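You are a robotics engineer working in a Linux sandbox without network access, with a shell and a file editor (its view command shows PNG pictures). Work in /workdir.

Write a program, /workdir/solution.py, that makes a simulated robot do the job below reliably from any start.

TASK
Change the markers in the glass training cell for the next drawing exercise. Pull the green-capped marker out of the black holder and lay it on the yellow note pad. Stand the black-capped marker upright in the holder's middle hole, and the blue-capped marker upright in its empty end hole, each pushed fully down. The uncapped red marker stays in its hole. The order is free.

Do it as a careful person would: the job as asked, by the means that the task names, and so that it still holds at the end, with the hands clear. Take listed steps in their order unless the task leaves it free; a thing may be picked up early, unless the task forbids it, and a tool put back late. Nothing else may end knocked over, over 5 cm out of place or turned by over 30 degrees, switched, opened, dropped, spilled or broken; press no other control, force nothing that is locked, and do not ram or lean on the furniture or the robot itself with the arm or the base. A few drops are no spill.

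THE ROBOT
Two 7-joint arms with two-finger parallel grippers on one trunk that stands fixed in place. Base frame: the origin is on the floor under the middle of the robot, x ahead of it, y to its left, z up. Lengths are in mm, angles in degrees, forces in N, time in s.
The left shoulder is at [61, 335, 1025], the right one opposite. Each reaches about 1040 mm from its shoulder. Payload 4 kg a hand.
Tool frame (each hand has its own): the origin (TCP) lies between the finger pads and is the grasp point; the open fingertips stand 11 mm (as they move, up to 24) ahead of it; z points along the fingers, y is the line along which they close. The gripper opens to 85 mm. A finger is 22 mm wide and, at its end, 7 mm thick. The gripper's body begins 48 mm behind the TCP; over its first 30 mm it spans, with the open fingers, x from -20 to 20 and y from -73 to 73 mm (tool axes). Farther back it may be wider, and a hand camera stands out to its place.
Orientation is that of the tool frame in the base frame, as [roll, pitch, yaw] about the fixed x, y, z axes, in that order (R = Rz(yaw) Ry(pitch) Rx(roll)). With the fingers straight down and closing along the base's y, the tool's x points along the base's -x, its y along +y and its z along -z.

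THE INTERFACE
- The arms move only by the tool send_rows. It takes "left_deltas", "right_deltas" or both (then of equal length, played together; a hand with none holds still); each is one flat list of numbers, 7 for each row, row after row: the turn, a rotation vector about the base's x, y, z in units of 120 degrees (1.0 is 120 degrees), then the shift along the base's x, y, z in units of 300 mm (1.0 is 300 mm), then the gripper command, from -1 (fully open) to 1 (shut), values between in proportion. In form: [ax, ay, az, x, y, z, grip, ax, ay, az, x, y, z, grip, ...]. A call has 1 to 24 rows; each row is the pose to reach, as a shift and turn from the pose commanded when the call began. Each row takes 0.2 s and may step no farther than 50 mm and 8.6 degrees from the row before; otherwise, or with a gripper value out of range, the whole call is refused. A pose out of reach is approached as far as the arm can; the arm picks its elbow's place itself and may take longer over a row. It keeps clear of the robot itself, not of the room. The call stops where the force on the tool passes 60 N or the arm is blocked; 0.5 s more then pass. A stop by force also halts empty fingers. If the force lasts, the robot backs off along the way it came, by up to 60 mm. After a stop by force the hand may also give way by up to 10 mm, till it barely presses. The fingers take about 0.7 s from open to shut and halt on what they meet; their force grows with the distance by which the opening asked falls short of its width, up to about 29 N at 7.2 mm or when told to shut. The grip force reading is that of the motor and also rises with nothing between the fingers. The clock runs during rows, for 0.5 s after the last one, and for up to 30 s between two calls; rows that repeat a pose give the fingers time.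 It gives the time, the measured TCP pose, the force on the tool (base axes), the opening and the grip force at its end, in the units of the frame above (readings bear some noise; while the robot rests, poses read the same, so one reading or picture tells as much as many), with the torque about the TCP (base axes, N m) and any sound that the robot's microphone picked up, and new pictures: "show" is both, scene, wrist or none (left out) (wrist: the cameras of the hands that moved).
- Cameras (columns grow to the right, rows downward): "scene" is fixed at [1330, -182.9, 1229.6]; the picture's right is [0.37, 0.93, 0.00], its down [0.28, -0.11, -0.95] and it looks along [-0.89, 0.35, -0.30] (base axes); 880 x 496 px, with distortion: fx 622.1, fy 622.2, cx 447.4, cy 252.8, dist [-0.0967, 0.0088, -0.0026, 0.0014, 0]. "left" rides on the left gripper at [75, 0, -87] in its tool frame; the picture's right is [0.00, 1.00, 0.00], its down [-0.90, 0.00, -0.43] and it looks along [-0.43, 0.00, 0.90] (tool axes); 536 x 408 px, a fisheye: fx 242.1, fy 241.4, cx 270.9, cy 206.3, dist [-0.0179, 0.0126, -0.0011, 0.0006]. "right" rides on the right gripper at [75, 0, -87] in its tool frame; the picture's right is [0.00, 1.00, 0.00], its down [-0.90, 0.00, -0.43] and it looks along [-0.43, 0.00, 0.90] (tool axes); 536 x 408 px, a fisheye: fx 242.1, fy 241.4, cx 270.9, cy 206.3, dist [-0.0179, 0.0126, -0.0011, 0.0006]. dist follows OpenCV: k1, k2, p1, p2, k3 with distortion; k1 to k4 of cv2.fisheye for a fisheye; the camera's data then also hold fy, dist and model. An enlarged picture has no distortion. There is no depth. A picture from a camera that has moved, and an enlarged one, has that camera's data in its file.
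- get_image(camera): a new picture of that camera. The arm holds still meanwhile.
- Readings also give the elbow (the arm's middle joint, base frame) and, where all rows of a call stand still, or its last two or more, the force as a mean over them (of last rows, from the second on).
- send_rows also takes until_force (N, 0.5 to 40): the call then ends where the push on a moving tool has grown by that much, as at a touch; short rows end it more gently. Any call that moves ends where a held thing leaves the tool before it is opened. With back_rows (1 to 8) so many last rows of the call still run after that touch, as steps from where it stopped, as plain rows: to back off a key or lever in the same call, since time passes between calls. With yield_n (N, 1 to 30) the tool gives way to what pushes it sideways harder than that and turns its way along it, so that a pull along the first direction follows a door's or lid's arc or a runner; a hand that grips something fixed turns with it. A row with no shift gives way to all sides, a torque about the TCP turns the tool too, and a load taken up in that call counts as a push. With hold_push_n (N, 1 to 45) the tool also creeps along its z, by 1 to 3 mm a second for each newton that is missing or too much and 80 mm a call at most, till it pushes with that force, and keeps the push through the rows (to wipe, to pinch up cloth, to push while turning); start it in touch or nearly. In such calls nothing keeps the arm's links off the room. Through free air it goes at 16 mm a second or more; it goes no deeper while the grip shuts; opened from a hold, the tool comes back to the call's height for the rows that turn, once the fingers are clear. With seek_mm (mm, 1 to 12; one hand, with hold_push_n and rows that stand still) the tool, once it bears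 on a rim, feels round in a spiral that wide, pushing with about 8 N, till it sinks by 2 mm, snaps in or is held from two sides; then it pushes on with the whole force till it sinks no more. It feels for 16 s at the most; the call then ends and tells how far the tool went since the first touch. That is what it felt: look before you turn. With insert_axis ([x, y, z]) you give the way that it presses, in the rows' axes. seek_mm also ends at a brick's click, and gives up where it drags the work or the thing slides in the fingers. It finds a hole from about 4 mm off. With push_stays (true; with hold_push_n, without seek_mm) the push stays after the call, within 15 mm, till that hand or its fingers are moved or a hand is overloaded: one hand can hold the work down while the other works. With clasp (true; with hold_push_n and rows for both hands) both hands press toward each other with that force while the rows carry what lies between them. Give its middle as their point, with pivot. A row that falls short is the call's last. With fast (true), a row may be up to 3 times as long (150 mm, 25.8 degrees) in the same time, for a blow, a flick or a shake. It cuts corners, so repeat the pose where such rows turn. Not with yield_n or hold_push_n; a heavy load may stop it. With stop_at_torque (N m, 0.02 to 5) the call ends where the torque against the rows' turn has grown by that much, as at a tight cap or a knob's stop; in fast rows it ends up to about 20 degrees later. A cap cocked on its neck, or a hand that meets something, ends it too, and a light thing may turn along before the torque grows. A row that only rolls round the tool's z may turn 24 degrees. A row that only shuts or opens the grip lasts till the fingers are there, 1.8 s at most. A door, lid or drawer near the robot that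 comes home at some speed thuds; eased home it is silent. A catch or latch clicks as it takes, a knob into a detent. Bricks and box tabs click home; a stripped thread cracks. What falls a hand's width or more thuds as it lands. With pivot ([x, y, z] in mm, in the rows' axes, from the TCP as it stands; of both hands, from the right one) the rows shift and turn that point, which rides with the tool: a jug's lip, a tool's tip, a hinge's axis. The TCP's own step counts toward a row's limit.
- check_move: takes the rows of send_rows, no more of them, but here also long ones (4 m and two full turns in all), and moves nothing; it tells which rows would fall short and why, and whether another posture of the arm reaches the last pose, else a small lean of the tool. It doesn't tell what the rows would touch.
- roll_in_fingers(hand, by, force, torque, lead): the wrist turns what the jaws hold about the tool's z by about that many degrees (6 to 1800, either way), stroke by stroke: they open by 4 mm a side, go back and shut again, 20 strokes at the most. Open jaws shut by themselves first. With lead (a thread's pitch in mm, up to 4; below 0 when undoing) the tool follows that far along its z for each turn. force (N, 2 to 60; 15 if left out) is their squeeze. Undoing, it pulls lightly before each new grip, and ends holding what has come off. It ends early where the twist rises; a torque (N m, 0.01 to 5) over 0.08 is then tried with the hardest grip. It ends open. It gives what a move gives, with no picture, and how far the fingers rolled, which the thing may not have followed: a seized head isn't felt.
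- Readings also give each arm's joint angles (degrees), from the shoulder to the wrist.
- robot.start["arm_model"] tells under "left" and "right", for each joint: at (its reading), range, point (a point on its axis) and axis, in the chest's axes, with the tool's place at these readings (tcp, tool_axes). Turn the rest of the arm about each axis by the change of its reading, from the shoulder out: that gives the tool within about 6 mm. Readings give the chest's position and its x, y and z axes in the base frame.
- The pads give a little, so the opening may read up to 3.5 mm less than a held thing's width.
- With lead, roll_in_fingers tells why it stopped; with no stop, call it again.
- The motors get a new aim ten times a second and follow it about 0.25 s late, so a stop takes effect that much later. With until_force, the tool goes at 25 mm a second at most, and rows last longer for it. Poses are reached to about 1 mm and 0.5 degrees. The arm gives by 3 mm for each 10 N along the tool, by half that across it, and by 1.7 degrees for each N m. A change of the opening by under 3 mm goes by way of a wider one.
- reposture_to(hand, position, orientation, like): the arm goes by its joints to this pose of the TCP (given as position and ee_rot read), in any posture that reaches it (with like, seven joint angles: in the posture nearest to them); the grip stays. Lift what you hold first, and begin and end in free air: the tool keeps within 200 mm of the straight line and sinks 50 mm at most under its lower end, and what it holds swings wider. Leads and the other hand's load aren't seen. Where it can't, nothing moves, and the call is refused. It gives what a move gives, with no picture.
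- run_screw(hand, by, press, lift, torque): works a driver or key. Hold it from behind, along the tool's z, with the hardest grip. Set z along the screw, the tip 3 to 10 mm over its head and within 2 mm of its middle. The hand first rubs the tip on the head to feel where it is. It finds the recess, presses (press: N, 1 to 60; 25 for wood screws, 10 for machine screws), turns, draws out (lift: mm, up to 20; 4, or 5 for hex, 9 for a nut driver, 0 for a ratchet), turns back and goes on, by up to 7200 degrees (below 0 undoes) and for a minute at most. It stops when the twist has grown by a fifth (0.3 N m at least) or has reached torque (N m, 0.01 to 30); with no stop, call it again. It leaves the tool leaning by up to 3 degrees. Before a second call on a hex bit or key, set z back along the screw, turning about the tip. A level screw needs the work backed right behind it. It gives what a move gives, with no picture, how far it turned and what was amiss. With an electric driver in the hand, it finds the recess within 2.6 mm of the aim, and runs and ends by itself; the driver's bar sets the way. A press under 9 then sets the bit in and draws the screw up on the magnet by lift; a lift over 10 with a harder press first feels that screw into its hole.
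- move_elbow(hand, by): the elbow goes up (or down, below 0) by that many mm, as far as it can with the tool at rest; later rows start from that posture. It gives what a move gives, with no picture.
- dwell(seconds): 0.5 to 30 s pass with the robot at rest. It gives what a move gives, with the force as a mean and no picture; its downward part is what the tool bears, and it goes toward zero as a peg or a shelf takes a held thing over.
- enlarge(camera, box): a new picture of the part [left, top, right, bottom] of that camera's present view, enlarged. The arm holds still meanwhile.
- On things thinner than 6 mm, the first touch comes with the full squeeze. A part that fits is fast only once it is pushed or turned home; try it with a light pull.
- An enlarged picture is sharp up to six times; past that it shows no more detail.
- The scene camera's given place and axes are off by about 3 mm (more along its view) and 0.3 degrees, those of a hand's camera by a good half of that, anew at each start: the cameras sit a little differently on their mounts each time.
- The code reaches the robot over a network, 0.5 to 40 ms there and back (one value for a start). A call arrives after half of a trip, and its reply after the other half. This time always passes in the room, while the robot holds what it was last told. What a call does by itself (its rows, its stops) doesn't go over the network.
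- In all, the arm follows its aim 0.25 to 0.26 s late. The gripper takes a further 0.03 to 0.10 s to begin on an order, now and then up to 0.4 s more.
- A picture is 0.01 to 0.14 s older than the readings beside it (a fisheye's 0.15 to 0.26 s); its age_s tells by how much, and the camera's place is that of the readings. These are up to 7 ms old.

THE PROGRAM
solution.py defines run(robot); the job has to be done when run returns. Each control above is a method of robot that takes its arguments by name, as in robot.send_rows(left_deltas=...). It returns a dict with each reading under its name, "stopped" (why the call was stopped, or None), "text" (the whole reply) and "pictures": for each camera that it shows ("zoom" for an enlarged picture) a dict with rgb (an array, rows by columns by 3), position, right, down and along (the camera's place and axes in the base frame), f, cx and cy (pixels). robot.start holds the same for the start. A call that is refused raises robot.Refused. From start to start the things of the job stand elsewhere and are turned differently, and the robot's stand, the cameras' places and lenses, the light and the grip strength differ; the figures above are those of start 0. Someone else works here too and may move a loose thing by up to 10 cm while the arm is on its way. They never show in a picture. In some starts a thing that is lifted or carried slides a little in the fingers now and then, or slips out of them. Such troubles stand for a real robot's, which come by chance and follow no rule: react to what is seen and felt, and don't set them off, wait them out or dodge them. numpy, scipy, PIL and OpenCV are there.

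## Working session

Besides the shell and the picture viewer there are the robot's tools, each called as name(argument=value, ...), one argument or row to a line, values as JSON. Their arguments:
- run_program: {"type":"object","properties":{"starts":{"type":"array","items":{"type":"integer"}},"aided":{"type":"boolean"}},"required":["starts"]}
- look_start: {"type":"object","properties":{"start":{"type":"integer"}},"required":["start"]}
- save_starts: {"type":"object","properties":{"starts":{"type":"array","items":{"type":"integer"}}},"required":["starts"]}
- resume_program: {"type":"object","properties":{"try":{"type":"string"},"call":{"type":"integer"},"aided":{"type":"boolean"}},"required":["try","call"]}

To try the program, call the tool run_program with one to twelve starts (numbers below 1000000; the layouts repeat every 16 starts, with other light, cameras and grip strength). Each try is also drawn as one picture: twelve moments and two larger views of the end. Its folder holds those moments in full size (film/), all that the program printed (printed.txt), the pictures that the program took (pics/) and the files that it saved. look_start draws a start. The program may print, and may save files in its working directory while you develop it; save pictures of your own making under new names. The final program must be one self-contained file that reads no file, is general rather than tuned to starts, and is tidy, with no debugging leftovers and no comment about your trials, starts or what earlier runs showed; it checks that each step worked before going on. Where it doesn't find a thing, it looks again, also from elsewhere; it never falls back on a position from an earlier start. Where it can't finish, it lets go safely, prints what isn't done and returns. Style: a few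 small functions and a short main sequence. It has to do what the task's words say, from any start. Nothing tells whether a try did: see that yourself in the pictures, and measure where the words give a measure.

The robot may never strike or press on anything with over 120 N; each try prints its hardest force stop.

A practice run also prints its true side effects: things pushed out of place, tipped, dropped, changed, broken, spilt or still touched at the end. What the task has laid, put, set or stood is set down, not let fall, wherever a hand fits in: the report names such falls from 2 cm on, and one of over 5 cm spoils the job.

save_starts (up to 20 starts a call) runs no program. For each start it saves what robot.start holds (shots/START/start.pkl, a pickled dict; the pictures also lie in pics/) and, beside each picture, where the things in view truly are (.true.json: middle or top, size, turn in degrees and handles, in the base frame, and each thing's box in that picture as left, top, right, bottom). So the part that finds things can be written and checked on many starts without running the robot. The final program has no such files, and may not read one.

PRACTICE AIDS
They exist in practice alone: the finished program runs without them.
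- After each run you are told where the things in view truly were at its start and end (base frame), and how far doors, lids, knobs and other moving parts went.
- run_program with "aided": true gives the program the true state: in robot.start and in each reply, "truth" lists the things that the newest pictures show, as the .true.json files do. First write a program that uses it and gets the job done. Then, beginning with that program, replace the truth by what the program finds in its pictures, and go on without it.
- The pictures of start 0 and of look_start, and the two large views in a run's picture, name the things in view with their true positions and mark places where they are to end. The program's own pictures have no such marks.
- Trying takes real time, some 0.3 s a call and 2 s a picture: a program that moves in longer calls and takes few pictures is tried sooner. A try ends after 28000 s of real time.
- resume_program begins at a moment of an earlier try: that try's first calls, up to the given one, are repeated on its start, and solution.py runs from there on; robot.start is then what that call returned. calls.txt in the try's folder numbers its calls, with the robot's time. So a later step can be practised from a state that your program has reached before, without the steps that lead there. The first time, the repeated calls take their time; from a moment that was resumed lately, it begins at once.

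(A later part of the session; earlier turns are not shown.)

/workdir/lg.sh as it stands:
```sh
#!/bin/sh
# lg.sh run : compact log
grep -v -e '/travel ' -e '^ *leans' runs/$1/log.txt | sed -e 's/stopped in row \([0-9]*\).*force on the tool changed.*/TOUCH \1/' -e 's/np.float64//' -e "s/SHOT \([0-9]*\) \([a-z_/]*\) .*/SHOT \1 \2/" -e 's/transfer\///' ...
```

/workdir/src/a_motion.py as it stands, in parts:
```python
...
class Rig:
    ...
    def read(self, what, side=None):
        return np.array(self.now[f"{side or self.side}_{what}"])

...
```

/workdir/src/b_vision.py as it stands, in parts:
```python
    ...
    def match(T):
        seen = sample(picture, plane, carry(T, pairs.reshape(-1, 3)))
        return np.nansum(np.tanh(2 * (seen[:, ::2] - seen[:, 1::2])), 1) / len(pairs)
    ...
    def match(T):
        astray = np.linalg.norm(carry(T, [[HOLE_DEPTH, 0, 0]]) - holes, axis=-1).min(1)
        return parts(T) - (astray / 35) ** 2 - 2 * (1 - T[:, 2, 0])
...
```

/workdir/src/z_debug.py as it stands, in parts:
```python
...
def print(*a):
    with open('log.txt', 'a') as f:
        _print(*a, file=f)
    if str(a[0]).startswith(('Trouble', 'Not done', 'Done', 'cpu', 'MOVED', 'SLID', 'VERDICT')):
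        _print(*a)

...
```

```bash
cd /workdir; sh lg.sh 012_start105 | grep -v "survey" | cut -c1-200 | head -230
```

```text
cell (array([570.,  40., 845.]), (-1.5))
#4 t7 fingers p[ 281.3  249.9 1132. ] F[0. 0. 0.] w31.7    
     holder score 0.93 (array([791.3, 278.2, 845. ]), (-1.1))
     pad score 0.93 None
     standing green score 0.68 [ 742.6  277.4  877.   742.2  282.5 1016.9] ERR [ 3.6 -3.6  0.   3.2  1.5 -0.1] 
     lying black score 0.84 [697.5 317.9 850.8 653.4 185.  850.8] ERR [ 5.3  0.1  0.9  4.   0.5 -1.6] 
     lying blue score 0.82 [703.7 119.  850.8 843.6 124.5 850.8] ERR [ 3.6 -0.6  0.9  3.6 -0.2 -1.6] 
     pad score 0.82 (array([635.7, -87.8, 851.5]), (-166.5))
TAKE green lean 20
#25 SHOT 3 take/take/look
     standing green score 0.83 [ 740.2  276.9  877.1  740.9  288.3 1016.6] ERR [ 1.2 -4.1  0.1  1.9  7.3 -0.4] 
#26 t45 take/take/move p[694.3 214.2 978.9] F[ 0.8  0.8 -1.5] w31.7    
#27 t49 take/take/move p[728.8 267.  950.9] F[-0.4  0.6  0.3] w31.7    
#28 t50 take/take/fingers p[729.6 267.  950.4] F[0.3 0.4 1. ] w10.6    
#29 t54 take/take/move p[729.7 266.  990.3] F[ 0.3 -0.4 -0.2] w10.6  inhand [ 0.2  0.9  0.  -0.2 -1.  10. ]  
#30 t55 take/take/move p[ 730.6  266.3 1005.2] F[-1.1  0.3 -0.5] w10.6  inhand [ 0.2 -1.   0.6 -0.1  0.6  9.9]  
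#40 t76 lay/move p[632.5 -88.6 894.3] F[-0.1 -0.9  0.7] w10.6  inhand [ 0.6  0.8  0.2  0.3 -0.3  9.9]  
#41 t80 lay/move p[634.6 -87.4 879.4] F[-0.1  0.4  0.1] w10.6  inhand [ 0.7  1.   0.2  0.4 -0.1  9.7] TOUCH 16
#42 t82 lay/release/fingers p[633.9 -86.9 879.6] F[-1.4 -0.3 -0.4] w32.0    
#43 t85 lay/release/move p[634.1 -87.5 970.6] F[-0.5 -0.8  0.2] w32.0    
     holder score 0.96 (array([791.6, 279.1, 845. ]), (-0.5))
     pad score 0.96 None
     lying green score 0.19 None  
     lying black score 0.86 [697.5 319.2 850.8 653.  186.4 850.8] ERR [ 5.3  1.4  0.9  3.6  1.9 -1.6] 
     lying blue score 0.83 [703.5 120.8 850.8 843.4 125.6 850.8] ERR [ 3.4  1.1  0.9  3.4  1.  -1.6] 
     pad score 0.83 None
     lying green score 0.79 [709.7 -90.6 850.8 569.7 -87.7 850.8] ERR [  3.8   0.8  -5.9   3.6  -1.3 -10.9] 
     pad score 0.79 (array([632.6, -90.7, 851.5]), (-166.5))
TAKE black lean 20
#70 SHOT 8 take/take/look
     lying black score 0.96 [692.7 316.3 850.8 648.4 183.5 850.8] ERR [ 0.5 -1.5  0.9 -1.  -1.1 -1.6] 
#71 t135 take/take/move p[671.3 247.7 891. ] F[ 0.7  0.7 -0.7] w32.0    
#72 t139 take/take/move p[669.7 248.4 870.7] F[-0.5 -0.9  1.1] w32.0   TOUCH 20
#73 t140 take/take/move p[671.  248.9 872.4] F[-0.2 -0.3  0.2] w32.0    
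#74 t142 take/take/fingers p[670.5 249.1 872.6] F[ 0.2 -0.8 -0.1] w10.5    
#75 t144 take/take/move p[669.6 249.2 964. ] F[ 0.  -0.1  0.5] w10.5  inhand [ 0.  -2.4 -0.9 -0.1  1.6  1.2]  
#84 SHOT 9 insert/look
     hole score 0.87 (array([780.2, 284.3, 907. ]), (-0.5))
     held black score 0.71 [ 739.8  183.3  931.9  748.8  191.2 1071.4] ERR [ 0.3 -0.2  1.7  1.8  0.3  1.6] vs grip [ 1.5 -0.3  0.   1.5 -0.3 -0. ]
#85 t164 insert/move p[764.2 269.  997.4] F[ 0.6 -0.4 -0.2] w10.5  inhand [-0.4 -1.8  0.3 -0.4  1.4  0.3] tail-hole [ 3.7  1.9 18. ]  
#86 t168 insert/move p[764.8 269.8 979.6] F[-0.2 -0.3  0.3] w10.5  inhand [-0.6 -0.4 -0.3 -0.6  1.   1.5] tail-hole [3.7 4.1 0. ] TOUCH 17
#87 t169 insert/move p[763.6 270.4 985.1] F[-1.2  0.1 -0.4] w10.5  inhand [-0.  -1.8  0.7 -0.1  1.3  1. ] tail-hole [2.7 2.9 6. ]  
#88 t170 insert/move p[766.4 267.1 985.2] F[ 0.   0.4 -0.6] w10.5  inhand [-0.1 -2.5  0.2 -0.2  1.8  0.7] tail-hole [ 5.7 -0.1  6. ]  
#89 t172 insert/move p[766.4 266.7 979.5] F[ 0.1 -0.4  0.9] w10.5  inhand [-0.4 -1.3 -0.9 -0.4  1.1  1.4] tail-hole [5.7 1.1 0. ] TOUCH 10
#90 t173 insert/move p[766.3 267.2 986.6] F[0.  0.4 0.3] w10.5  inhand [-0.5 -2.6  0.2 -0.6  1.7  0.7] tail-hole [ 5.7 -0.1  7. ]  
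#91 t174 insert/move p[760.9 270.4 986.2] F[-0.5  0.2 -0.3] w10.5  inhand [-0.3 -2.3  0.8 -0.4  0.9 -0.1] tail-hole [0.7 2.9 7. ]  
#92 t177 insert/move p[761.3 271.5 979.5] F[-0.6  0.4  0.7] w10.5  inhand [-0.6 -0.6 -0.3 -0.7  1.   0.5] tail-hole [0.7 6.1 0. ] TOUCH 11
#93 t178 insert/move p[761.1 271.5 986.6] F[ 0.3  0.1 -0.4] w10.5  inhand [-0.7  0.8  1.1 -0.8  0.6  0.1] tail-hole [-1.4  6.1  7. ]  
#94 t179 insert/move p[762.5 266.2 985.9] F[ 0.6  0.3 -0.7] w10.5  inhand [-0.9 -0.8 -0.3 -0.9  0.5  1.7] tail-hole [1.7 0.1 6. ]  
#95 t181 insert/move p[763.4 264.6 979.4] F[-0.8  0.5  0. ] w10.5  inhand [-0.4 -0.4 -0.7 -0.4  0.8  1.1] tail-hole [ 2.7 -0.9  0. ] TOUCH 11
#96 t183 insert/move p[763.2 264.8 985.3] F[0.3 0.4 0. ] w10.5  inhand [-0.3 -0.7 -0.8 -0.3  0.5  1.2] tail-hole [ 2.7 -0.9  6. ]  
#97 t183 insert/move p[766.9 270.5 985.5] F[-0.5 -0.1  0.4] w10.5  inhand [-0.4  0.1  0.2 -0.4  0.6  0.7] tail-hole [4.6 5.1 6. ]  
#98 t186 insert/move p[766.6 270.5 979.3] F[ 0.2 -0.7  0.9] w10.5  inhand [-0.2 -0.1 -0.  -0.2  0.4  0.5] tail-hole [4.6 5.1 0. ] TOUCH 10
#99 t187 insert/move p[767.2 270.  986.1] F[ 0.4 -0.6  0.6] w10.5  inhand [-1.  -0.   0.7 -1.   0.5  1.2] tail-hole [4.5 4.1 6. ]  
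#100 t188 insert/move p[762.5 268.2 985.4] F[ 0.2 -0.6  0.4] w10.5  inhand [-0.3 -1.7  0.5 -0.4  1.4  0.8] tail-hole [1.7 0.9 6. ]  
#101 t192 insert/move p[762.2 268.2 967.1] F[ 0.1 -0.2 -0.1] w10.5  inhand [-0.1 -0.3  1.8 -0.1  0.9  0.3] tail-hole [ -0.5   0.9 -12. ]  
#102 t197 insert/move p[763.  268.5 949.6] F[0.  0.2 1.6] w10.5  inhand [-0.6 -0.7  1.9 -0.6  0.5  0.4] tail-hole [  0.5   0.9 -30. ] TOUCH 20
#103 t198 insert/release/fingers p[763.  268.5 949.7] F[ 0.5 -0.6  0.3] w31.9    
#104 t201 insert/release/move p[715.  223.1 972. ] F[ 0.4  0.4 -0.1] w31.9    
     holder score 0.91 (array([791.8, 279.3, 845. ]), (-0.5))
     pad score 0.91 None
     lying green score 0.20 None  
     standing black score 0.76 [ 776.5  276.1  877.1  782.7  286.3 1016.6] ERR [-1.5 -5.9  0.1  4.7  4.3 -0.4] 
     lying blue score 0.83 [703.3 120.9 850.8 843.2 125.6 850.8] ERR [ 3.2  1.3  0.9  3.2  1.  -1.6] 
     pad score 0.83 None
     lying green score 0.78 [710.  -90.7 850.8 570.  -87.7 850.8] ERR [  4.1   0.6  -5.9   3.9  -1.4 -10.9] 
     pad score 0.78 (array([632.6, -90.7, 851.5]), (-166.5))
TAKE blue lean -15
#128 SHOT 14 take/take/look
     lying blue score 0.93 [702.7 119.8 850.8 842.6 125.2 850.8] ERR [ 2.7  0.2  0.9  2.7  0.5 -1.6] 
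#129 t235 take/take/move p[776.5 123.  892.1] F[-0.7  0.2  0.1] w31.9    
#130 t240 take/take/move p[774.4 121.4 870.5] F[ 1.  -0.5  1.3] w31.9   TOUCH 19
#131 t240 take/take/move p[775.8 122.  873.3] F[-0.1 -0.1  1.1] w31.9    
#132 t242 take/take/fingers p[775.4 121.7 872.6] F[ 0.5 -0.5 -0.5] w10.0    
#133 t244 take/take/move p[774.6 122.4 962.6] F[ 0.3  0.1 -0.3] w10.0  inhand [-3.6  0.   0.1 -3.7 -0.2  2.4]  
#137 t253 lay/move p[641.4  77.7 890.9] F[-0.5 -0.1  0.2] w10.0  inhand [-3.4  1.  -0.2 -3.4 -0.   2.1]  
#138 t257 lay/move p[641.   77.8 871.8] F[0.4 0.  0.1] w10.0  inhand [-3.3 -0.4 -0.2 -3.3  0.6  2.3] TOUCH 17
#139 t258 lay/release/fingers p[640.9  77.7 871.8] F[-1.   0.3  1.5] w32.0    
#140 t261 lay/release/move p[641.7  78.4 961.6] F[ 0.4 -1.2  0.2] w32.0    
     holder score 0.92 (array([791.5, 278.9, 845. ]), (-0.3))
     pad score 0.92 None
     lying green score 0.19 None  
     standing black score 0.76 [ 775.5  275.1  877.2  783.1  287.1 1016.4] ERR [-2.5 -6.9  0.2  5.1  5.1 -0.6] 
     lying blue score 0.88 [604.7  15.1 850.8 678.3 134.2 850.8] ERR [ 2.8  1.6  0.9  4.   0.9 -1.6] 
     pad score 0.88 None
     lying green score 0.78 [710.  -90.3 850.8 570.  -87.8 850.8] ERR [  4.    1.   -5.9   3.9  -1.4 -10.9] 
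     pad score 0.78 (array([632.6, -90.7, 851.5]), (-166.5))
TAKE blue lean 20
#162 SHOT 19 take/take/look
     lying blue score 0.93 [602.6  16.3 850.8 677.5 134.6 850.8] ERR [ 0.7  2.8  0.9  3.3  1.3 -1.6] 
#163 t293 take/take/move p[641.4  77.1 889.6] F[ 0.6 -0.1 -0.7] w32.0    
#164 t297 take/take/move p[641.   77.2 870.8] F[ 0.2 -0.5  1.5] w32.0   TOUCH 19
#165 t298 take/take/move p[641.   77.4 873. ] F[ 0.4  0.  -0.3] w32.0    
#166 t299 take/take/fingers p[640.2  77.7 872.7] F[-0.4 -0.7 -0.8] w10.3    
#167 t301 take/take/move p[641.4  77.9 963.2] F[-0.3 -0.2 -1.5] w10.0  inhand [-3.  -1.3 -0.3 -3.   0.1  2.2]  
#173 SHOT 20 insert/look
     hole score 0.87 (array([740.8, 283.6, 907. ]), (-0.3))
     held blue score 0.74 [ 727.9  174.9  929.2  734.5  185.7 1068.7] ERR [ 0.3 -1.6  2.1  1.8  1.8  1.8] vs grip [-1.1 -0.7 -0.  -1.1 -0.7 -0. ]
#174 t312 insert/move p[729.9 266.1 996. ] F[0.5 0.2 0. ] w10.0  inhand [-2.9 -0.6 -1.6 -3.   0.4  2.1] tail-hole [ 3.2  5.7 14. ]  
#175 t316 insert/move p[728.6 265.  981.9] F[ 0.4 -0.4  1.5] w10.0  inhand [-2.9 -0.8 -1.7 -2.9  0.2  1.7] tail-hole [2.2 4.7 0. ] TOUCH 16
#176 t317 insert/move p[728.5 265.  989. ] F[0.5 0.  0. ] w10.0  inhand [-3.  -0.1  1.1 -3.  -0.   1.3] tail-hole [0.  2.5 7. ]  
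#177 t318 insert/move p[732.5 264.  987.2] F[0.  0.6 0.2] w10.0  inhand [-3.2 -0.2  1.1 -3.2  0.1  1.3] tail-hole [4.  1.5 5. ]  
#178 t321 insert/move p[733.2 263.3 982. ] F[ 0.  -0.4  0.5] w10.0  inhand [-3.  -0.5 -1.1 -3.   0.6  2.3] tail-hole [6.2 2.6 0. ] TOUCH 10
#179 t322 insert/move p[732.7 263.2 987.4] F[0.2 0.1 0. ] w10.0  inhand [-3.4  1.  -0.5 -3.4 -0.1  1.9] tail-hole [4.  2.7 5. ]  
#180 t322 insert/move p[725.1 266.4 988.1] F[ 0.4 -0.3 -0.1] w10.0  inhand [-3.1 -0.4 -0.2 -3.1  0.8  1.3] tail-hole [-1.8  4.5  6. ]  
#181 t325 insert/move p[725.  265.8 982.1] F[0.  0.9 0.6] w10.0  inhand [-3.1 -0.7  0.2 -3.1  0.5  1.5] tail-hole [-1.8  3.5  0. ] TOUCH 9
#182 t326 insert/move p[725.5 266.9 988. ] F[-0.1 -0.6 -0.5] w10.0  inhand [-3.   0.7  1.  -3.  -0.3  1.2] tail-hole [-3.   4.6  6. ]  
#183 t327 insert/move p[730.1 263.1 988. ] F[-0.5 -0.2  0.5] w10.0  inhand [-2.9 -0.4 -1.5 -3.   0.6  2.2] tail-hole [3.2 2.7 6. ]  
#184 t329 insert/move p[729.8 263.2 982. ] F[ 0.6 -0.9  1. ] w10.0  inhand [-3.  -0.8 -1.4 -3.   0.3  2. ] tail-hole [3.2 2.7 0. ] TOUCH 10
#185 t330 insert/move p[729.6 263.1 987. ] F[ 0.6  0.3 -0.2] w10.0  inhand [-3.   1.  -0.7 -3.  -0.1  1.8] tail-hole [1.  2.7 5. ]  
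#186 t331 insert/move p[731.6 265.9 986.9] F[-0.8 -0.5  0.4] w10.0  inhand [-2.9  0.   1.1 -2.9  0.2  1.3] tail-hole [3.  3.5 5. ]  
#187 t334 insert/move p[731.4 265.3 981.8] F[ 0.4 -0.5  1.1] w10.0  inhand [-2.8  0.7 -0.4 -2.8 -0.4  1.7] tail-hole [3.  4.7 0. ] TOUCH 9
#188 t335 insert/move p[731.8 265.9 987.5] F[-0.7 -0.4 -1. ] w10.0  inhand [-3.4 -1.7  0.1 -3.5  0.6  1.6] tail-hole [5.2 3.5 5. ]  
#189 t335 insert/move p[726.8 263.5 988.3] F[-0.7 -0.1 -0.9] w10.0  inhand [-3.2 -0.7 -1.3 -3.3  0.3  2.4] tail-hole [0.2 2.7 6. ]  
#190 t338 insert/move p[726.8 263.1 981.7] F[-0.5 -0.2  0.9] w10.0  inhand [-2.6 -0.6 -1.6 -2.7  0.6  2. ] tail-hole [0.2 2.7 0. ] TOUCH 12
#191 t339 insert/move p[726.7 263.  987.2] F[-0.2  0.2 -0.3] w10.0  inhand [-3.1 -1.7  0.1 -3.2  0.7  1.6] tail-hole [0.2 0.5 5. ]  
#192 t340 insert/move p[728.2 268.  986.8] F[ 0.   0.2 -0.5] w10.0  inhand [-2.8  0.6 -0.9 -2.8 -0.3  1.5] tail-hole [0.1 7.7 5. ]  
#193 t343 insert/move p[729.  268.5 982. ] F[ 0.1 -0.5  1.5] w10.0  inhand [-3.   1.1 -0.1 -3.   0.1  2.3] tail-hole [0.1 7.7 0. ] TOUCH 10
#194 t344 insert/move p[728.8 269.1 988.8] F[-0.4 -0.3 -1. ] w10.0  inhand [-2.7 -0.8 -1.8 -2.8  0.3  2.1] tail-hole [2.3 8.7 7. ]  
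#195 t344 insert/move p[731.9 259.3 987.3] F[-0.5  0.2 -0.1] w10.0  inhand [-2.4 -0.8 -0.8 -2.5  0.3  1.7] tail-hole [ 5.2 -1.4  6. ]  
#196 t347 insert/move p[731.6 260.2 981.7] F[0.5 0.3 1.4] w10.0  inhand [-2.8  1.   0.1 -2.9 -0.2  1.3] tail-hole [ 3.  -0.3  0. ] TOUCH 11
#197 t348 insert/move p[731.5 259.7 987.4] F[ 0.2  0.1 -0.4] w10.0  inhand [-3.5  0.1  1.4 -3.5  0.1  0.6] tail-hole [ 3.  -2.5  5. ]  
#198 t349 insert/move p[735.6 264.1 987. ] F[-0.2 -0.1 -0.2] w10.0  inhand [-2.9  1.2 -0.8 -2.9  0.   1.9] tail-hole [7.  3.6 5. ]  
#199 t352 insert/move p[734.5 264.3 982. ] F[1.1 0.7 1.1] w10.0  inhand [-3.   1.  -0.5 -3.  -0.2  1.9] tail-hole [6.  3.6 0. ] TOUCH 9
#200 t353 insert/move p[734.6 264.  986.2] F[ 0.8 -0.3 -0.1] w10.0  inhand [-3.1  1.3 -0.9 -3.1  0.1  1.8] tail-hole [6.  3.6 4. ]  
#201 t354 insert/move p[722.9 266.3 987. ] F[-0.5 -0.3  0.7] w10.0  inhand [-2.9 -0.7 -1.4 -3.   0.3  2.2] tail-hole [-3.8  5.7  5. ]  
#202 t356 insert/move p[722.8 265.4 981.9] F[1.2 0.7 1.2] w10.0  inhand [-2.9  1.  -0.3 -2.9 -0.1  2.1] tail-hole [-6.   4.8  0. ] TOUCH 10
#203 t357 insert/move p[722.6 264.9 987.4] F[ 0.1 -0.9 -0.3] w10.0  inhand [-3.3 -0.   0.9 -3.3  0.1  1.4] tail-hole [-6.   2.6  5. ]  
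#204 t358 insert/move p[727.7 269.1 987.8] F[ 0.8 -0.3  0.6] w10.0  inhand [-2.7 -0.1 -1.7 -2.8 -0.2  2. ] tail-hole [1.3 8.7 6. ]  
#205 t360 insert/move p[726.9 269.7 982. ] F[-0.7 -0.5  1.8] w10.0  inhand [-2.9 -0.3 -1.1 -3.  -0.2  2.6] tail-hole [0.3 8.7 0. ] TOUCH 8
#206 t361 insert/move p[726.7 269.  989. ] F[-0.2  0.2 -0.1] w10.0  inhand [-2.9 -0.  -1.9 -3.  -0.1  2. ] tail-hole [0.3 8.7 7. ]  
#207 t362 insert/move p[726.2 259.3 987.9] F[-0.1 -0.4 -0.3] w10.0  inhand [-2.9  0.5 -0.7 -2.9 -0.3  1.7] tail-hole [-2.  -1.3  6. ]  
#208 t365 insert/move p[725.4 260.3 982.2] F[-0.6 -0.4  1.3] w10.0  inhand [-3.2  0.8 -0.6 -3.2 -0.2  1.8] tail-hole [-3.  -0.3  0. ] TOUCH 11
#209 t366 insert/move p[726.8 260.2 988.1] F[-0.7 -0.3  0.6] w10.0  inhand [-3.   1.1 -0.6 -3.   0.1  2.1] tail-hole [-2.  -0.3  6. ]  
#210 t367 insert/move p[732.5 270.  987.1] F[0.8 0.2 0.3] w10.0  inhand [-3.2  0.8 -0.1 -3.3 -0.1  1.1] tail-hole [4.1 9.7 5. ]  
#211 t370 insert/move p[733.  269.5 981.9] F[0.2 0.8 1.7] w10.0  inhand [-3.  -0.9 -0.5 -3.1  0.3  1.9] tail-hole [6.3 8.6 0. ] TOUCH 12
#212 t371 insert/move p[732.5 268.8 987.2] F[-0.1  0.2  0.7] w10.0  inhand [-3.3  0.4  0.4 -3.3 -0.5  1.9] tail-hole [4.1 7.7 5. ]  
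#213 t372 insert/move p[733.8 261.1 987.2] F[-0.3  0.3 -0.3] w10.0  inhand [-3.1 -0.6 -1.8 -3.2  0.5  2.1] tail-hole [7.2 0.6 5. ]  
#214 t374 insert/move p[735.2 261.9 981.9] F[-0.1  0.4  1.6] w10.0  inhand [-2.9  0.3 -0.2 -2.9 -0.7  2.2] tail-hole [7.  0.6 0. ] TOUCH 8
#215 t375 insert/move p[734.6 261.  988.5] F[ 0.  -0.1  0. ] w10.0  inhand [-2.4  0.   1.  -2.4  0.3  1.5] tail-hole [ 6.  -1.5  7. ]  
#216 t376 insert/move p[722.  267.9 989.2] F[0.5 0.1 0. ] w10.0  inhand [-3.2 -0.8  0.2 -3.2  0.4  1.7] tail-hole [-4.8  5.6  7. ]  
#217 t378 insert/move p[722.3 268.4 982. ] F[0.4 0.  1.5] w10.0  inhand [-3.   1.2 -0.4 -3.  -0.9  1.7] tail-hole [-5.9  7.8  0. ] TOUCH 10
#218 t380 insert/move p[723.2 268.7 988.2] F[ 0.2 -0.1  0.7] w10.0  inhand [-3.2  0.4  0.7 -3.2 -0.5  0.9] tail-hole [-4.9  6.6  6. ]  
#219 t381 insert/move p[729.3 258.2 988.2] F[-0.7  0.7 -0.6] w10.0  inhand [-3.2  0.6 -0.7 -3.2 -0.2  1.7] tail-hole [ 1.  -2.3  6. ]  
#220 t383 insert/move p[729.4 258.5 982. ] F[ 0.1  0.8 -0.3] w10.0  inhand [-2.9  0.6 -0.5 -2.9 -0.3  2.1] tail-hole [ 1.  -2.3  0. ] TOUCH 10
#221 t384 insert/move p[729.6 257.7 987.5] F[ 0.3  0.  -0.1] w10.0  inhand [-3.4  0.1  0.8 -3.4  0.4  1.2] tail-hole [ 1.  -4.5  5. ]  
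#222 t385 insert/move p[735.8 269.  987.5] F[-1.1  0.2 -0.7] w10.0  inhand [-3.5  0.   1.2 -3.5  0.4  1.5] tail-hole [7.1 6.4 5. ]  
#223 t388 insert/move p[735.1 267.6 981.9] F[0.1 0.3 1.2] w10.0  inhand [-2.9  0.3 -0.2 -2.9 -0.7  1.7] tail-hole [7.1 6.6 0. ] TOUCH 9
#224 t389 insert/move p[735.6 268.1 987.1] F[ 0.8 -0.5 -0.2] w10.0  inhand [-3.1  1.  -0.5 -3.1 -0.1  1.6] tail-hole [7.1 7.6 5. ]  
#225 t390 insert/move p[723.5 260.6 989.1] F[ 0.3 -0.2  0.2] w10.0  inhand [-3.1  0.7 -0.1 -3.1 -0.4  2. ] tail-hole [-5.  -0.2  7. ]  
#226 t392 insert/move p[723.1 261.2 982.1] F[ 1.3 -0.1  0.3] w10.0  inhand [-3.1 -0.5 -1.1 -3.2  0.6  2. ] tail-hole [-3.8  0.7  0. ] TOUCH 11
#227 t394 insert/move p[723.5 262.1 987.7] F[ 0.3 -0.1  0.5] w10.0  inhand [-2.7  0.9 -0.6 -2.7 -0.2  1.6] tail-hole [-5.   1.8  6. ]  
#228 t394 insert/move p[729.8 272.4 988.4] F[-0.3 -0.8 -0.3] w10.0  inhand [-2.4  1.  -0.2 -2.4 -0.   2. ] tail-hole [ 1.1 11.7  7. ]  
#229 t397 insert/move p[729.7 272.2 982.1] F[-0.4  0.5  0.8] w10.0  inhand [-3.1  1.1 -0.3 -3.1 -0.   1.7] tail-hole [ 1.1 11.7  0. ] TOUCH 10
#230 t398 insert/move p[730.2 271.2 988.7] F[ 0.  -0.3 -0.2] w10.0  inhand [-2.7  0.7 -0.6 -2.7 -0.5  1.5] tail-hole [ 2.1 10.7  7. ]  
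Trouble: the marker does not enter the end hole
#235 t409 let_go/lay/move p[732.2 117.4 891.4] F[ 0.3 -0.1  0.5] w10.0  inhand [-2.3 -0.1 -0.6 -2.3  0.6  2.1]  
#236 t413 let_go/lay/move p[732.4 115.  872.5] F[-0.5 -0.3  0.6] w10.0  inhand [-3.2  0.  -0.6 -3.2 -0.4  1.9] TOUCH 17
#237 t414 let_go/lay/release/fingers p[732.4 115.1 872.5] F[0.2 0.9 0.8] w31.8    
#238 t417 let_go/lay/release/move p[732.6 116.3 962. ] F[-0.1  0.5  0.1] w31.8    
#239 t419 let_go/fingers p[732.4 115.9 961.5] F[-0.6 -0.4 -0.9] w31.8    
     holder score 0.92 (array([791.5, 279.2, 845. ]), (-0.7))
     pad score 0.92 None
     lying green score 0.20 None  
     standing black score 0.76 [ 777.1  275.4  877.1  782.8  286.7 1016.5] ERR [-0.9 -6.6  0.1  4.8  4.7 -0.5] 
     lying blue score 0.86 [770.9  50.  850.8 704.8 173.4 850.8] ERR [ 2.6  1.1  0.9  2.9  1.3 -1.6] 
     pad score 0.86 None
     lying green score 0.78 [709.8 -90.8 850.8 569.8 -87.7 850.8] ERR [  3.9   0.6  -5.9   3.8  -1.3 -10.9] 
     pad score 0.78 (array([632.6, -90.7, 851.5]), (-166.5))
TAKE blue lean 20
#263 SHOT 25 take/take/look
     lying blue score 0.92 [766.8  51.3 850.8 700.5 174.6 850.8] ERR [-1.5  2.4  0.9 -1.4  2.5 -1.6] 
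#264 t457 take/take/move p[733.5 115.9 890.3] F[-0.8 -0.6 -0.2] w31.8    
#265 t462 take/take/move p[732.3 114.  871. ] F[0.4 0.9 0.3] w31.8   TOUCH 20
#266 t462 take/take/move p[733.  115.  872.6] F[0.6 1.5 0.4] w31.8    
#267 t464 take/take/fingers p[733.  115.  872.7] F[-0.1 -0.3  0.7] w10.0    
#268 t466 take/take/move p[734.2 115.4 963. ] F[ 0.3 -0.6 -0.6] w10.0  inhand [-2.3  0.7 -1.  -2.4 -0.5  1.3]  
#274 SHOT 26 insert/look
     hole score 0.86 (array([741.6, 283.7, 907. ]), (-0.7))
     held blue score 0.72 [ 701.   183.4  929.9  709.5  191.9 1069.4] ERR [ 0.5 -0.   2.7  1.5  0.9  2.6] vs grip [-0.3 -0.7  0.  -0.3 -0.7  0. ]
#275 t478 insert/move p[725.4 268.9 996.1] F[-0.3  0.4 -1. ] w10.0  inhand [-2.1 -0.1 -1.3 -2.1 -0.1  2.2] tail-hole [ 3.2  4.7 15. ]  
#276 t482 insert/move p[724.6 268.  981.5] F[-0.3  0.5 -0.2] w10.0  inhand [-2.5 -0.1  0.6 -2.5 -0.1  0.6] tail-hole [1.  2.5 0. ] TOUCH 16
#277 t483 insert/move p[725.2 267.5 987.3] F[ 0.6  0.3 -0.1] w10.0  inhand [-2.2  0.2 -1.9 -2.3 -0.   1.9] tail-hole [3.2 3.7 6. ]  
#278 t484 insert/move p[728.1 267.2 986.8] F[-0.2 -0.9  0.5] w10.0  inhand [-2.7 -1.3 -0.6 -2.8  0.4  1.4] tail-hole [6.2 1.5 5. ]  
#279 t486 insert/move p[728.1 266.8 981.5] F[0.4 0.1 0.6] w10.0  inhand [-2.5 -0.2 -1.6 -2.5 -0.3  1.9] tail-hole [6.2 2.6 0. ] TOUCH 10
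#280 t488 insert/move p[728.3 266.9 987.1] F[ 0.  -0.1 -0.4] w10.0  inhand [-3.1 -1.  -0.5 -3.1  0.7  1.2] tail-hole [6.2 1.5 5. ]  
#281 t488 insert/move p[723.2 271.8 988.2] F[-0.6  0.8 -0.2] w10.0  inhand [-2.2 -0.1 -1.5 -2.2 -0.2  2. ] tail-hole [1.3 7.7 7. ]  
#282 t491 insert/move p[723.5 270.8 981.4] F[ 0.1 -0.1  0.2] w10.0  inhand [-2.4  0.1 -1.3 -2.4 -0.   2.2] tail-hole [1.2 6.7 0. ] TOUCH 10
#283 t492 insert/move p[723.3 270.6 987.4] F[-0.4 -0.1 -0.1] w10.0  inhand [-2.4  0.1 -1.6 -2.4 -0.1  1.9] tail-hole [1.2 6.7 6. ]  
#284 t493 insert/move p[723.9 266.1 987. ] F[-0.3  0.   0.1] w10.0  inhand [-3.   0.1  0.9 -3.   0.1  0.9] tail-hole [0.  0.5 5. ]  
#285 t498 insert/move p[725.3 265.4 966.9] F[ 0.2 -0.2  1. ] w10.0  inhand [ 14.1  30.2  32.4 -22.  -33.6 -36.4] tail-hole [-42.2  -0.2   2. ]  
#286 t502 insert/move p[723.3 265.8 951.6] F[ 0.1 -0.1  0.9] w10.0  inhand [-2.7  0.2 -0.9 -2.8 -0.4  1.6] tail-hole [  1.2   1.7 -30. ] TOUCH 17
#287 t503 insert/release/fingers p[722.9 265.5 951.3] F[ 0.   0.4 -0.1] w32.2    
#288 t505 insert/release/move p[677.7 219.2 973.7] F[-0.7 -0.2 -0.2] w32.2    
     holder score 0.93 (array([791.7, 279.6, 845. ]), (-1.0))
     pad score 0.93 None
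     lying green score 0.19 None  
     standing black score 0.76 [ 776.7  276.2  877.1  782.7  286.3 1016.6] ERR [-1.3 -5.8  0.1  4.7  4.3 -0.4] 
     standing blue score 0.74 [ 741.9  278.5  877.   743.7  284.3 1016.9] ERR [ 1.9 -3.5  0.   3.7  2.3 -0.1] 
     pad score 0.74 None
     lying green score 0.79 [709.9 -91.  850.8 569.9 -87.7 850.8] ERR [  4.    0.4  -5.9   3.8  -1.3 -10.9] 
     pad score 0.79 (array([632.6, -90.7, 851.5]), (-166.5))
Done.
VERDICT tilt black 0.0 blue 0.0 green-pad [9. 3. 9.]
cpu 66
```

```bash
cd /workdir; cat > e14.py <<'E'
import glob,re,numpy as np
miss=[];hit=[];first=[];cnt=[]
for f in sorted(glob.glob('runs/01[12]_*/log.txt')):
    L=open(f).read().split('\n'); cur=[]
    for l in L:
        if 'insert/look' in l: cur=[]
        m=re.match(r'#\d+ t\d+ transfer/insert/move p\[(.*?)\]',l)
        if m: cur.append((np.array(m.group(1).split(),float),'stopped' in l))
        if 'insert/release/fingers' in l:
            end=cur[-1][0]; n=1
            for p,t in cur[:-1]:
                if t: miss.append(np.linalg.norm((p-end)[:2])); n+=1
            hit.append(np.linalg.norm((cur[-3][0]-end)[:2])); first.append(np.linalg.norm((cur[0][0]-end)[:2])); cnt.append(n)
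np.set_printoptions(precision=1,linewidth=200)
print('miss',np.sort(miss)[:40]);print('hit',np.sort(hit));print('first',np.sort(first));print(sorted(cnt))
E
python e14.py; sh lg.sh 012_start111 | grep -v -e "survey" -e "pad score" -e "holder score" | cut -c1-175 | grep -v "insert/move.* [ 0-9][0-9]\. \]" | head -150
```

```text
miss [2.2 2.5 2.6 2.6 3.  3.  3.  3.  3.  3.1 3.2 3.2 3.3 3.3 3.4 3.5 3.6 3.7 3.7 3.8 3.8 3.8 3.9 4.  4.1 4.1 4.2 4.9 5.  5.1 5.2 5.4 5.5 5.6 5.6 5.7 5.7 6.2 6.5 6.7]
hit [0.1 0.1 0.2 0.3 0.4 0.4 0.5 0.5 0.5 0.6 0.6 0.6 0.6 0.7 0.7 0.7 0.7 0.8 0.8 0.9 0.9 0.9 1.  1.  1.  1.  1.  1.1 1.1 1.2 1.2 1.3 1.3 1.4 1.7 1.7]
first [0.1 0.1 0.5 0.6 0.6 0.6 0.8 0.8 0.9 0.9 0.9 1.  1.  1.  1.  1.1 1.1 1.2 1.2 1.3 1.3 1.3 1.4 1.7 1.7 1.8 1.9 2.7 2.8 3.4 3.7 3.8 4.  4.  4.9 5.2]
[1, 1, 1, 1, 1, 1, 1, 1, 1, 1, 1, 1, 1, 1, 1, 1, 1, 1, 1, 1, 1, 1, 1, 1, 3, 4, 4, 4, 4, 4, 4, 4, 4, 6, 6, 6]
cell (array([515.,  30., 845.]), (-1.5))
#4 t8 fingers p[ 289.8  240.1 1098.7] F[-0.1  0.2 -0.4] w31.9    
     standing green score 0.70 [ 692.1  282.3  877.   692.1  285.4 1017. ] ERR [ 3.1  1.3  0.   3.1  4.4 -0. ] 
     lying black score 0.88 [647.1 319.9 850.8 602.2 187.3 850.8] ERR [ 5.3  1.   0.9  2.5  1.8 -1.6] 
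     lying blue score 0.78 [654.1 119.8 850.8 794.  125.3 850.8] ERR [ 4.1  0.1  0.9  4.1  0.6 -1.6] 
TAKE green lean 20
#22 SHOT 2 take/take/look
     standing green score 0.81 [ 689.5  283.3  877.   689.3  284.1 1017. ] ERR [ 0.5  2.3  0.   0.3  3.1 -0. ] 
#23 t43 take/take/move p[627.  227.5 972.1] F[-0.1  0.1  0.1] w31.9    
#24 t47 take/take/move p[676.2 271.2 948.4] F[-0.1  1.2 -0.2] w31.9    
#25 t49 take/take/fingers p[676.2 271.3 948.5] F[ 0.1 -0.1 -0.1] w10.7    
#26 t52 take/take/move p[674.6 269.5 987.8] F[0.6 0.9 0.4] w10.7  inhand [ 1.3 -1.1  6.4  1.2 -0.1  5.2]  
#27 t53 take/take/move p[ 675.3  270.8 1002.8] F[1.  0.1 0.3] w10.7  inhand [ 1.3  0.7  5.5  1.3 -0.1  6.2]  
#33 t64 lay/move p[600.  -63.6 897.8] F[-0.2  0.3  0.4] w10.7  inhand [ 0.7  0.5  6.3  0.7 -0.   6.3]  
#34 t68 lay/move p[601.6 -63.5 879.5] F[-0.4  0.3  0.1] w10.7  inhand [ 0.3  0.4  4.5  0.3 -0.3  6.8] TOUCH 17
#35 t69 lay/release/fingers p[601.6 -63.5 879.6] F[-0.4  0.5  0.4] w31.7    
#36 t72 lay/release/move p[600.9 -64.5 971.1] F[ 0.7 -0.3 -0.6] w31.7    
     lying green score 0.76 [ 647.9 -120.3  857.2  560.7  -10.8  857.2] ERR [ 3.5 -0.1 -0.6  1.9 -1.3 -3.1] 
     lying black score 0.88 [646.4 321.  850.8 601.8 188.3 850.8] ERR [ 4.6  2.1  0.9  2.1  2.9 -1.6] 
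     lying blue score 0.79 [653.8 120.9 850.8 793.7 126.3 850.8] ERR [ 3.8  1.3  0.9  3.8  1.6 -1.6] 
TAKE black lean 20
#52 SHOT 5 take/take/look
     lying black score 0.96 [642.8 316.2 850.8 599.1 183.2 850.8] ERR [ 1.  -2.7  0.9 -0.7 -2.2 -1.6] 
#53 t105 take/take/move p[621.1 248.7 889.2] F[-0.5 -0.2 -0.5] w31.7    
#54 t109 take/take/move p[620.  247.7 870.8] F[ 0.2 -0.2  0.2] w31.7   TOUCH 19
#55 t110 take/take/move p[620.3 247.9 873. ] F[-0.6 -0.6 -0.7] w31.7    
#56 t111 take/take/fingers p[620.3 247.9 873. ] F[ 0.8 -0.2 -0.4] w10.6    
#57 t113 take/take/move p[619.3 247.5 963.6] F[-0.6  0.3  0.2] w10.6  inhand [-2.   0.7 -0.5 -2.1 -0.3  1.6]  
#67 SHOT 6 insert/look
     hole score 0.86 (array([727.2, 283.7, 907. ]), (-0.9))
     held black score 0.67 [ 687.1  186.7  927.1  695.9  194.8 1066.6] ERR [-0.4  0.2 -1.1  0.9  0.8 -1.2] vs grip [-3.   0.9  0.  -3.   0.9  0. ]
#69 t139 insert/move p[712.6 267.5 966.9] F[ 0.2  0.1 -1. ] w10.6  inhand [-1.9 -1.   0.2 -1.9  0.4  1.7] tail-hole [  1.7   0.1 -14. ]  
#70 t143 insert/move p[712.1 267.6 950.9] F[ 0.1 -0.9  0.9] w10.6  inhand [-2.1 -0.4  1.3 -2.1  0.4  1.6] tail-hole [  0.7   0.1 -30. ] TOUCH 18
#71 t145 insert/release/fingers p[712.2 268.1 950.7] F[-0.1  1.   0.3] w32.1    
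#72 t147 insert/release/move p[663.7 221.5 973.9] F[ 0.3  0.  -0.2] w32.1    
     lying green score 0.76 [ 648.1 -120.8  857.2  560.9  -11.3  857.2] ERR [ 3.7 -0.6 -0.6  2.1 -1.8 -3.1] 
     standing black score 0.80 [ 729.2  277.7  877.1  734.   289.  1016.6] ERR [ 1.2 -5.3  0.1  6.   6.  -0.4] 
     lying blue score 0.79 [653.7 120.4 850.8 793.6 125.5 850.8] ERR [ 3.6  0.7  0.9  3.6  0.9 -1.6] 
TAKE blue lean -15
#86 SHOT 9 take/take/look
     lying blue score 0.91 [650.4 120.2 850.8 790.3 125.5 850.8] ERR [ 0.4  0.5  0.9  0.4  0.8 -1.6] 
#87 t170 take/take/move p[721.1 122.4 888.7] F[ 0.1 -0.2 -0.4] w31.7    
#88 t175 take/take/move p[722.  123.3 870.6] F[-0.1  0.8  0. ] w31.7   TOUCH 19
#89 t176 take/take/move p[722.1 123.3 872.4] F[ 0.3 -0.3  0.1] w31.7    
#90 t178 take/take/fingers p[721.7 122.7 871.9] F[0.3 0.  0.1] w10.6    
#91 t180 take/take/move p[722.4 122.7 961.6] F[ 0.3 -0.4 -0.2] w10.1  inhand [ 0.7  0.7 -0.2  0.7  0.2  2.7]  
#95 t188 lay/move p[631.1 107.5 890.2] F[ 0.3 -0.1  0.3] w10.1  inhand [-0.2  0.2 -1.9 -0.3 -0.8  3.3]  
#96 t192 lay/move p[631.9 106.2 872.2] F[-0.6 -0.2  0.6] w10.1  inhand [ 0.2  0.2 -2.   0.1 -0.8  3.4] TOUCH 17
#97 t194 lay/release/fingers p[631.9 106.2 872.2] F[ 0.2 -0.3  0.5] w32.1    
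#98 t197 lay/release/move p[633.  106.  963.6] F[ 0.8 -0.4  0.8] w32.1    
     lying green score 0.77 [ 648.3 -120.1  857.2  560.5  -11.   857.2] ERR [ 3.9  0.1 -0.6  1.7 -1.6 -3.1] 
     standing black score 0.80 [ 728.7  279.7  877.1  734.   289.6 1016.6] ERR [ 0.7 -3.3  0.1  6.   6.6 -0.4] 
     lying blue score 0.84 [596.4  46.5 850.8 670.4 165.4 850.8] ERR [ 1.5  2.   0.9  3.1  1.1 -1.6] 
TAKE blue lean 20
#110 SHOT 12 take/take/look
     lying blue score 0.90 [594.5  47.3 850.8 669.1 165.8 850.8] ERR [-0.4  2.8  0.9  1.8  1.5 -1.6] 
#111 t215 take/take/move p[632.4 108.6 891.4] F[0.4 0.8 0.6] w32.1    
#112 t219 take/take/move p[632.5 108.2 870.7] F[ 0.9 -0.3  0. ] w32.1   TOUCH 19
#113 t220 take/take/move p[632.6 108.1 873. ] F[-0.7 -0.1  0. ] w32.1    
#114 t221 take/take/fingers p[632.6 108.1 873. ] F[0.  0.4 0.1] w10.5    
#115 t223 take/take/move p[633.4 108.7 961.2] F[ 0.3 -0.4 -0.6] w9.9  inhand [-2.1  0.3 -2.1 -2.1 -0.2 -0. ]  
Trouble: the marker slipped out of the fingers
#120 t232 let_go/fingers p[660.  165.8 995.3] F[-0.1  0.3  0.1] w31.8    
#121 t234 let_go/fingers p[660.  165.8 995.3] F[-0.7  0.6 -0.8] w31.8    
     lying green score 0.77 [ 648.  -120.4  857.2  560.8  -10.9  857.2] ERR [ 3.7 -0.2 -0.6  2.  -1.4 -3.1] 
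     standing black score 0.83 [ 724.8  279.2  877.6  750.8  291.1 1014.7] ERR [ 0.1 -0.5 -0.1  6.4  6.4 -1.5] 
     lying blue score 0.78 [645.4 134.2 850.8 765.1 206.7 850.8] ERR [ 3.9  1.3  0.9  3.8  1.5 -1.6] 
TAKE blue lean 0
#134 SHOT 15 take/take/look
     lying blue score 0.90 [642.3 133.8 850.8 762.6 205.4 850.8] ERR [ 0.7  0.9  0.9  1.2  0.1 -1.6] 
#135 t254 take/take/move p[705.5 170.6 890.4] F[-0.8  0.5  0.2] w31.8    
#136 t259 take/take/move p[703.9 170.5 868.5] F[-1.   0.1  0.1] w31.8   TOUCH 20
#137 t260 take/take/move p[704.5 170.1 870. ] F[ 0.1 -0.4  0.5] w31.8    
#138 t262 take/take/fingers p[703.8 170.5 869.7] F[0.3 0.2 0. ] w10.0    
#139 t263 take/take/move p[703.1 170.  961.1] F[ 0.   0.2 -0.3] w10.0  inhand [-0.7  1.6  1.5 -0.8 -0.7  1.8]  
Trouble: the marker slipped out of the fingers
#141 t267 let_go/fingers p[693.5 168.5 972.2] F[0.2 0.2 0.3] w32.1    
#142 t270 let_go/move p[ 692.6  169.2 1027.4] F[-0.2  0.4  1.1] w32.1    
#143 t271 let_go/fingers p[ 692.7  169.1 1027.4] F[ 0.2 -0.2 -0.2] w32.1    
     lying green score 0.77 [ 647.9 -120.   857.2  560.6  -10.6  857.2] ERR [ 3.5  0.2 -0.6  1.8 -1.1 -3.1] 
     standing black score 0.83 [ 725.   279.5  877.6  750.8  291.2 1014.7] ERR [ 0.3 -0.2 -0.1  6.3  6.6 -1.5] 
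     lying blue score 0.76 [660.5 158.5 850.8 773.  241.9 850.8] ERR [ 4.2  3.3  0.9  4.9  2.3 -1.6] 
TAKE blue lean -30
#155 SHOT 18 take/take/look
     lying blue score 0.89 [655.9 156.8 850.8 768.7 239.8 850.8] ERR [-0.5  1.6  0.9  0.6  0.2 -1.6] 
#156 t289 take/take/move p[716.1 199.6 890.6] F[ 0.8  0.5 -0.2] w32.1    
#157 t293 take/take/move p[714.  200.1 870.5] F[-0.7  0.2  1.7] w32.1   TOUCH 20
#158 t294 take/take/move p[713.6 198.8 873. ] F[ 0.1 -0.3 -0.6] w32.1    
#159 t296 take/take/fingers p[713.6 198.8 873. ] F[ 0.  -0.6  0.5] w10.4    
#160 t298 take/take/move p[713.7 201.3 963.6] F[0.5 0.1 0.4] w9.9  inhand [ 0.4  0.5 -4.1  0.2 -0.2  3.4]  
#163 t303 lay/move p[634.3 147.  891.8] F[-0.7  0.3 -0.3] w9.9  inhand [ 0.2  0.7 -5.4 -0.1 -0.4  2.3]  
#164 t307 lay/move p[633.1 146.2 874. ] F[0.3 0.1 0.8] w9.9  inhand [ 0.  -0.6 -2.4  0.   0.3  0.6] TOUCH 16
#165 t309 lay/release/fingers p[633.1 146.2 874. ] F[ 0.3 -0.1 -0.3] w31.9    
#166 t312 lay/release/move p[632.8 148.3 964.3] F[-0.2 -0.3 -0.3] w31.9    
     lying green score 0.76 [ 647.5 -120.3  857.2  560.5  -10.6  857.2] ERR [ 3.2 -0.1 -0.6  1.8 -1.2 -3.1] 
     standing black score 0.83 [ 724.6  279.3  877.6  750.5  291.  1014.7] ERR [-0.1 -0.4 -0.1  6.1  6.4 -1.5] 
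     lying blue score 0.83 [597.5  86.9 850.8 671.3 205.9 850.8] ERR [ 2.2  1.   0.9  2.4  0.9 -1.6] 
TAKE blue lean 10
#178 SHOT 21 take/take/look
     lying blue score 0.90 [595.2  87.2 850.8 669.2 206.  850.8] ERR [-0.2  1.3  0.9  0.4  1.  -1.6] 
#179 t330 take/take/move p[634.1 147.5 889.1] F[-0.9  0.2  0. ] w31.9    
#180 t334 take/take/move p[633.1 147.5 870. ] F[-0.5  0.   0.6] w31.9   TOUCH 19
#181 t335 take/take/move p[632.8 147.9 872.4] F[-0.2  0.   0.4] w31.9    
#182 t337 take/take/fingers p[632.8 147.6 871.5] F[ 0.1  0.1 -0.2] w9.9    
#183 t339 take/take/move p[633.4 147.7 962.8] F[ 0.9 -0.7 -0.3] w9.9  inhand [-0.7 -0.9 -0.4 -0.7  0.7  1.6]  
#189 SHOT 22 insert/look
     hole score 0.87 (array([687.7, 283. , 907. ]), (-0.9))
     held blue score 0.69 [ 668.   166.3  927.2  686.7  197.8 1062.3] ERR [ 0.2  1.6 -1.1  1.5  0.6 -1.1] vs grip [-1.9 -0.   0.  -1.9 -0.   0. ]
#190 t349 insert/move p[673.6 228.6 998.7] F[-1.  -0.5 -0.2] w0.0  inhand [ -74.2 -126.6  -14.  -216.6    4.5   35.2] tail-hole [ 102.9 -101.2  -57.2] stopped in row 9 (left h
Trouble: the marker slipped out of the fingers
#191 t351 let_go/fingers p[673.7 228.8 998.8] F[-0.7 -0.5 -0.4] w31.8    
#192 t352 let_go/fingers p[673.7 228.8 998.8] F[ 0.1 -0.2 -0.8] w31.8    
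     lying green score 0.77 [ 647.8 -120.2  857.2  561.   -10.4  857.2] ERR [ 3.5  0.  -0.6  2.2 -1.  -3.1] 
     standing black score 0.83 [ 725.5  279.7  877.6  750.5  290.8 1014.9] ERR [ 0.8  0.1 -0.1  6.1  6.1 -1.3] 
     lying blue score 0.79 [795.7 181.3 850.8 658.4 208.3 850.8] ERR [ 2.8 -0.1  0.9  3.2  2.3 -1.6] 
TAKE blue lean 20
#207 SHOT 25 take/take/look
     lying blue score 0.91 [790.4 182.1 850.8 652.4 205.6 850.8] ERR [-2.6  0.7  0.9 -2.8 -0.5 -1.6] 
#208 t379 take/take/move p[718.6 195.  889.9] F[-0.4  0.7  0. ] w31.8    
#209 t383 take/take/move p[718.9 193.9 872. ] F[ 0.4 -0.5  0.3] w31.8   TOUCH 17
#210 t384 take/take/move p[718.4 195.3 874.2] F[0.3 0.1 1.1] w31.8    
#211 t385 take/take/fingers p[718.4 195.2 874.2] F[0.3 0.4 0.2] w10.6    
#212 t388 take/take/move p[720.7 195.6 967.7] F[-0.2  0.   0. ] w0.1  inhand [ -3.4  -1.8 -95.8  -3.5   2.4 -93.3] stopped in row 7 (left hand): the held thing left the tool; 
Trouble: the marker slipped out of the fingers
#213 t389 let_go/fingers p[720.7 195.6 967.7] F[-0.2  0.3  0.4] w32.1    
#214 t392 let_go/move p[ 721.8  195.  1023.5] F[0.5 0.8 0.2] w32.1    
#215 t393 let_go/fingers p[ 721.7  194.5 1022.9] F[-0.2  0.4  0.4] w32.1    
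     lying green score 0.77 [ 648.1 -120.3  857.2  560.8  -10.8  857.2] ERR [ 3.7 -0.  -0.6  2.  -1.4 -3.1] 
     standing black score 0.83 [ 725.   279.9  877.6  750.6  290.9 1014.8] ERR [ 0.3  0.2 -0.1  6.2  6.3 -1.4] 
     lying blue score 0.79 [798.2 183.6 850.8 660.2 207.4 850.8] ERR [ 2.9 -1.   0.9  3.4  2.9 -1.6] 
TAKE blue lean 20
#232 SHOT 28 take/take/look
     lying blue score 0.91 [792.2 183.4 850.8 653.8 204.8 850.8] ERR [-3.2 -1.3  0.9 -2.9  0.3 -1.6] 
#233 t425 take/take/move p[720.4 194.7 890.3] F[ 0.3  0.4 -0.1] w32.1    
#234 t429 take/take/move p[721.5 194.4 872. ] F[ 0.5 -1.   0.5] w32.1   TOUCH 18
#235 t430 take/take/move p[721.4 194.7 875. ] F[-0.3 -0.5 -0.2] w32.1    
#236 t431 take/take/fingers p[721.5 194.7 875.1] F[0.2 1.2 0.6] w10.1    
#237 t433 take/take/move p[721.7 195.4 964.9] F[ 0.9 -0.6 -0.2] w10.1  inhand [-2.4  0.7 -3.  -2.4 -0.4 -0.5]  
#243 SHOT 29 insert/look
     hole score 0.87 (array([687.8, 283.3, 907. ]), (-0.8))
     held blue score 0.75 [ 675.1  178.9  929.8  681.7  189.2 1069.3] ERR [-0.4 -2.6  2.6 -1.3  0.2  2.5] vs grip [-0.3  0.1 -0.  -0.3  0.1 -0. ]
#245 t448 insert/move p[677.3 263.7 981.1] F[0.1 0.2 0.4] w10.1  inhand [-2.1 -1.  -3.5 -2.1  0.  -0.1] tail-hole [3.2 3.7 0. ] TOUCH 15
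#246 t449 insert/move p[675.4 264.  988.1] F[-0.7 -0.3 -0.3] w10.1  inhand [-2.1 -0.5 -4.  -2.1  0.4 -0.6] tail-hole [1.2 4.7 7. ]  
#247 t450 insert/move p[677.6 263.3 987.6] F[0.  0.6 0.4] w10.1  inhand [-1.6  0.5 -3.1 -1.6 -0.6 -0.9] tail-hole [2.  3.7 7. ]  
#248 t452 insert/move p[678.8 262.6 981.2] F[0.7 0.4 1.6] w10.1  inhand [-2.2 -0.1 -1.6 -2.2  0.  -1.8] tail-hole [3.  1.5 0. ] TOUCH 11
#249 t453 insert/move p[678.6 262.8 986.7] F[-0.3 -0.9  0.4] w10.1  inhand [ 38.1  51.5  30.6 -48.5 -58.4 -37.8] tail-hole [-58.    0.9  45.9]  
#254 t463 insert/move p[676.6 260.3 967.7] F[ 0.3 -0.3 -0.1] w10.1  inhand [-3.7 -0.5 -3.7 -3.7  0.5 -0.3] tail-hole [  2.2   0.7 -15. ]  
#255 t467 insert/move p[677.3 260.5 952.8] F[0.1 0.7 0.5] w10.1  inhand [-3.7 -0.3 -2.4 -3.7 -0.5 -1.7] tail-hole [  2.   -0.5 -30. ] TOUCH 16
#256 t468 insert/release/fingers p[676.8 260.6 952.3] F[-0.4  0.1  0.1] w32.0    
#257 t470 insert/release/move p[643.  202.6 976.6] F[ 1.1  0.1 -0.8] w32.0    
```

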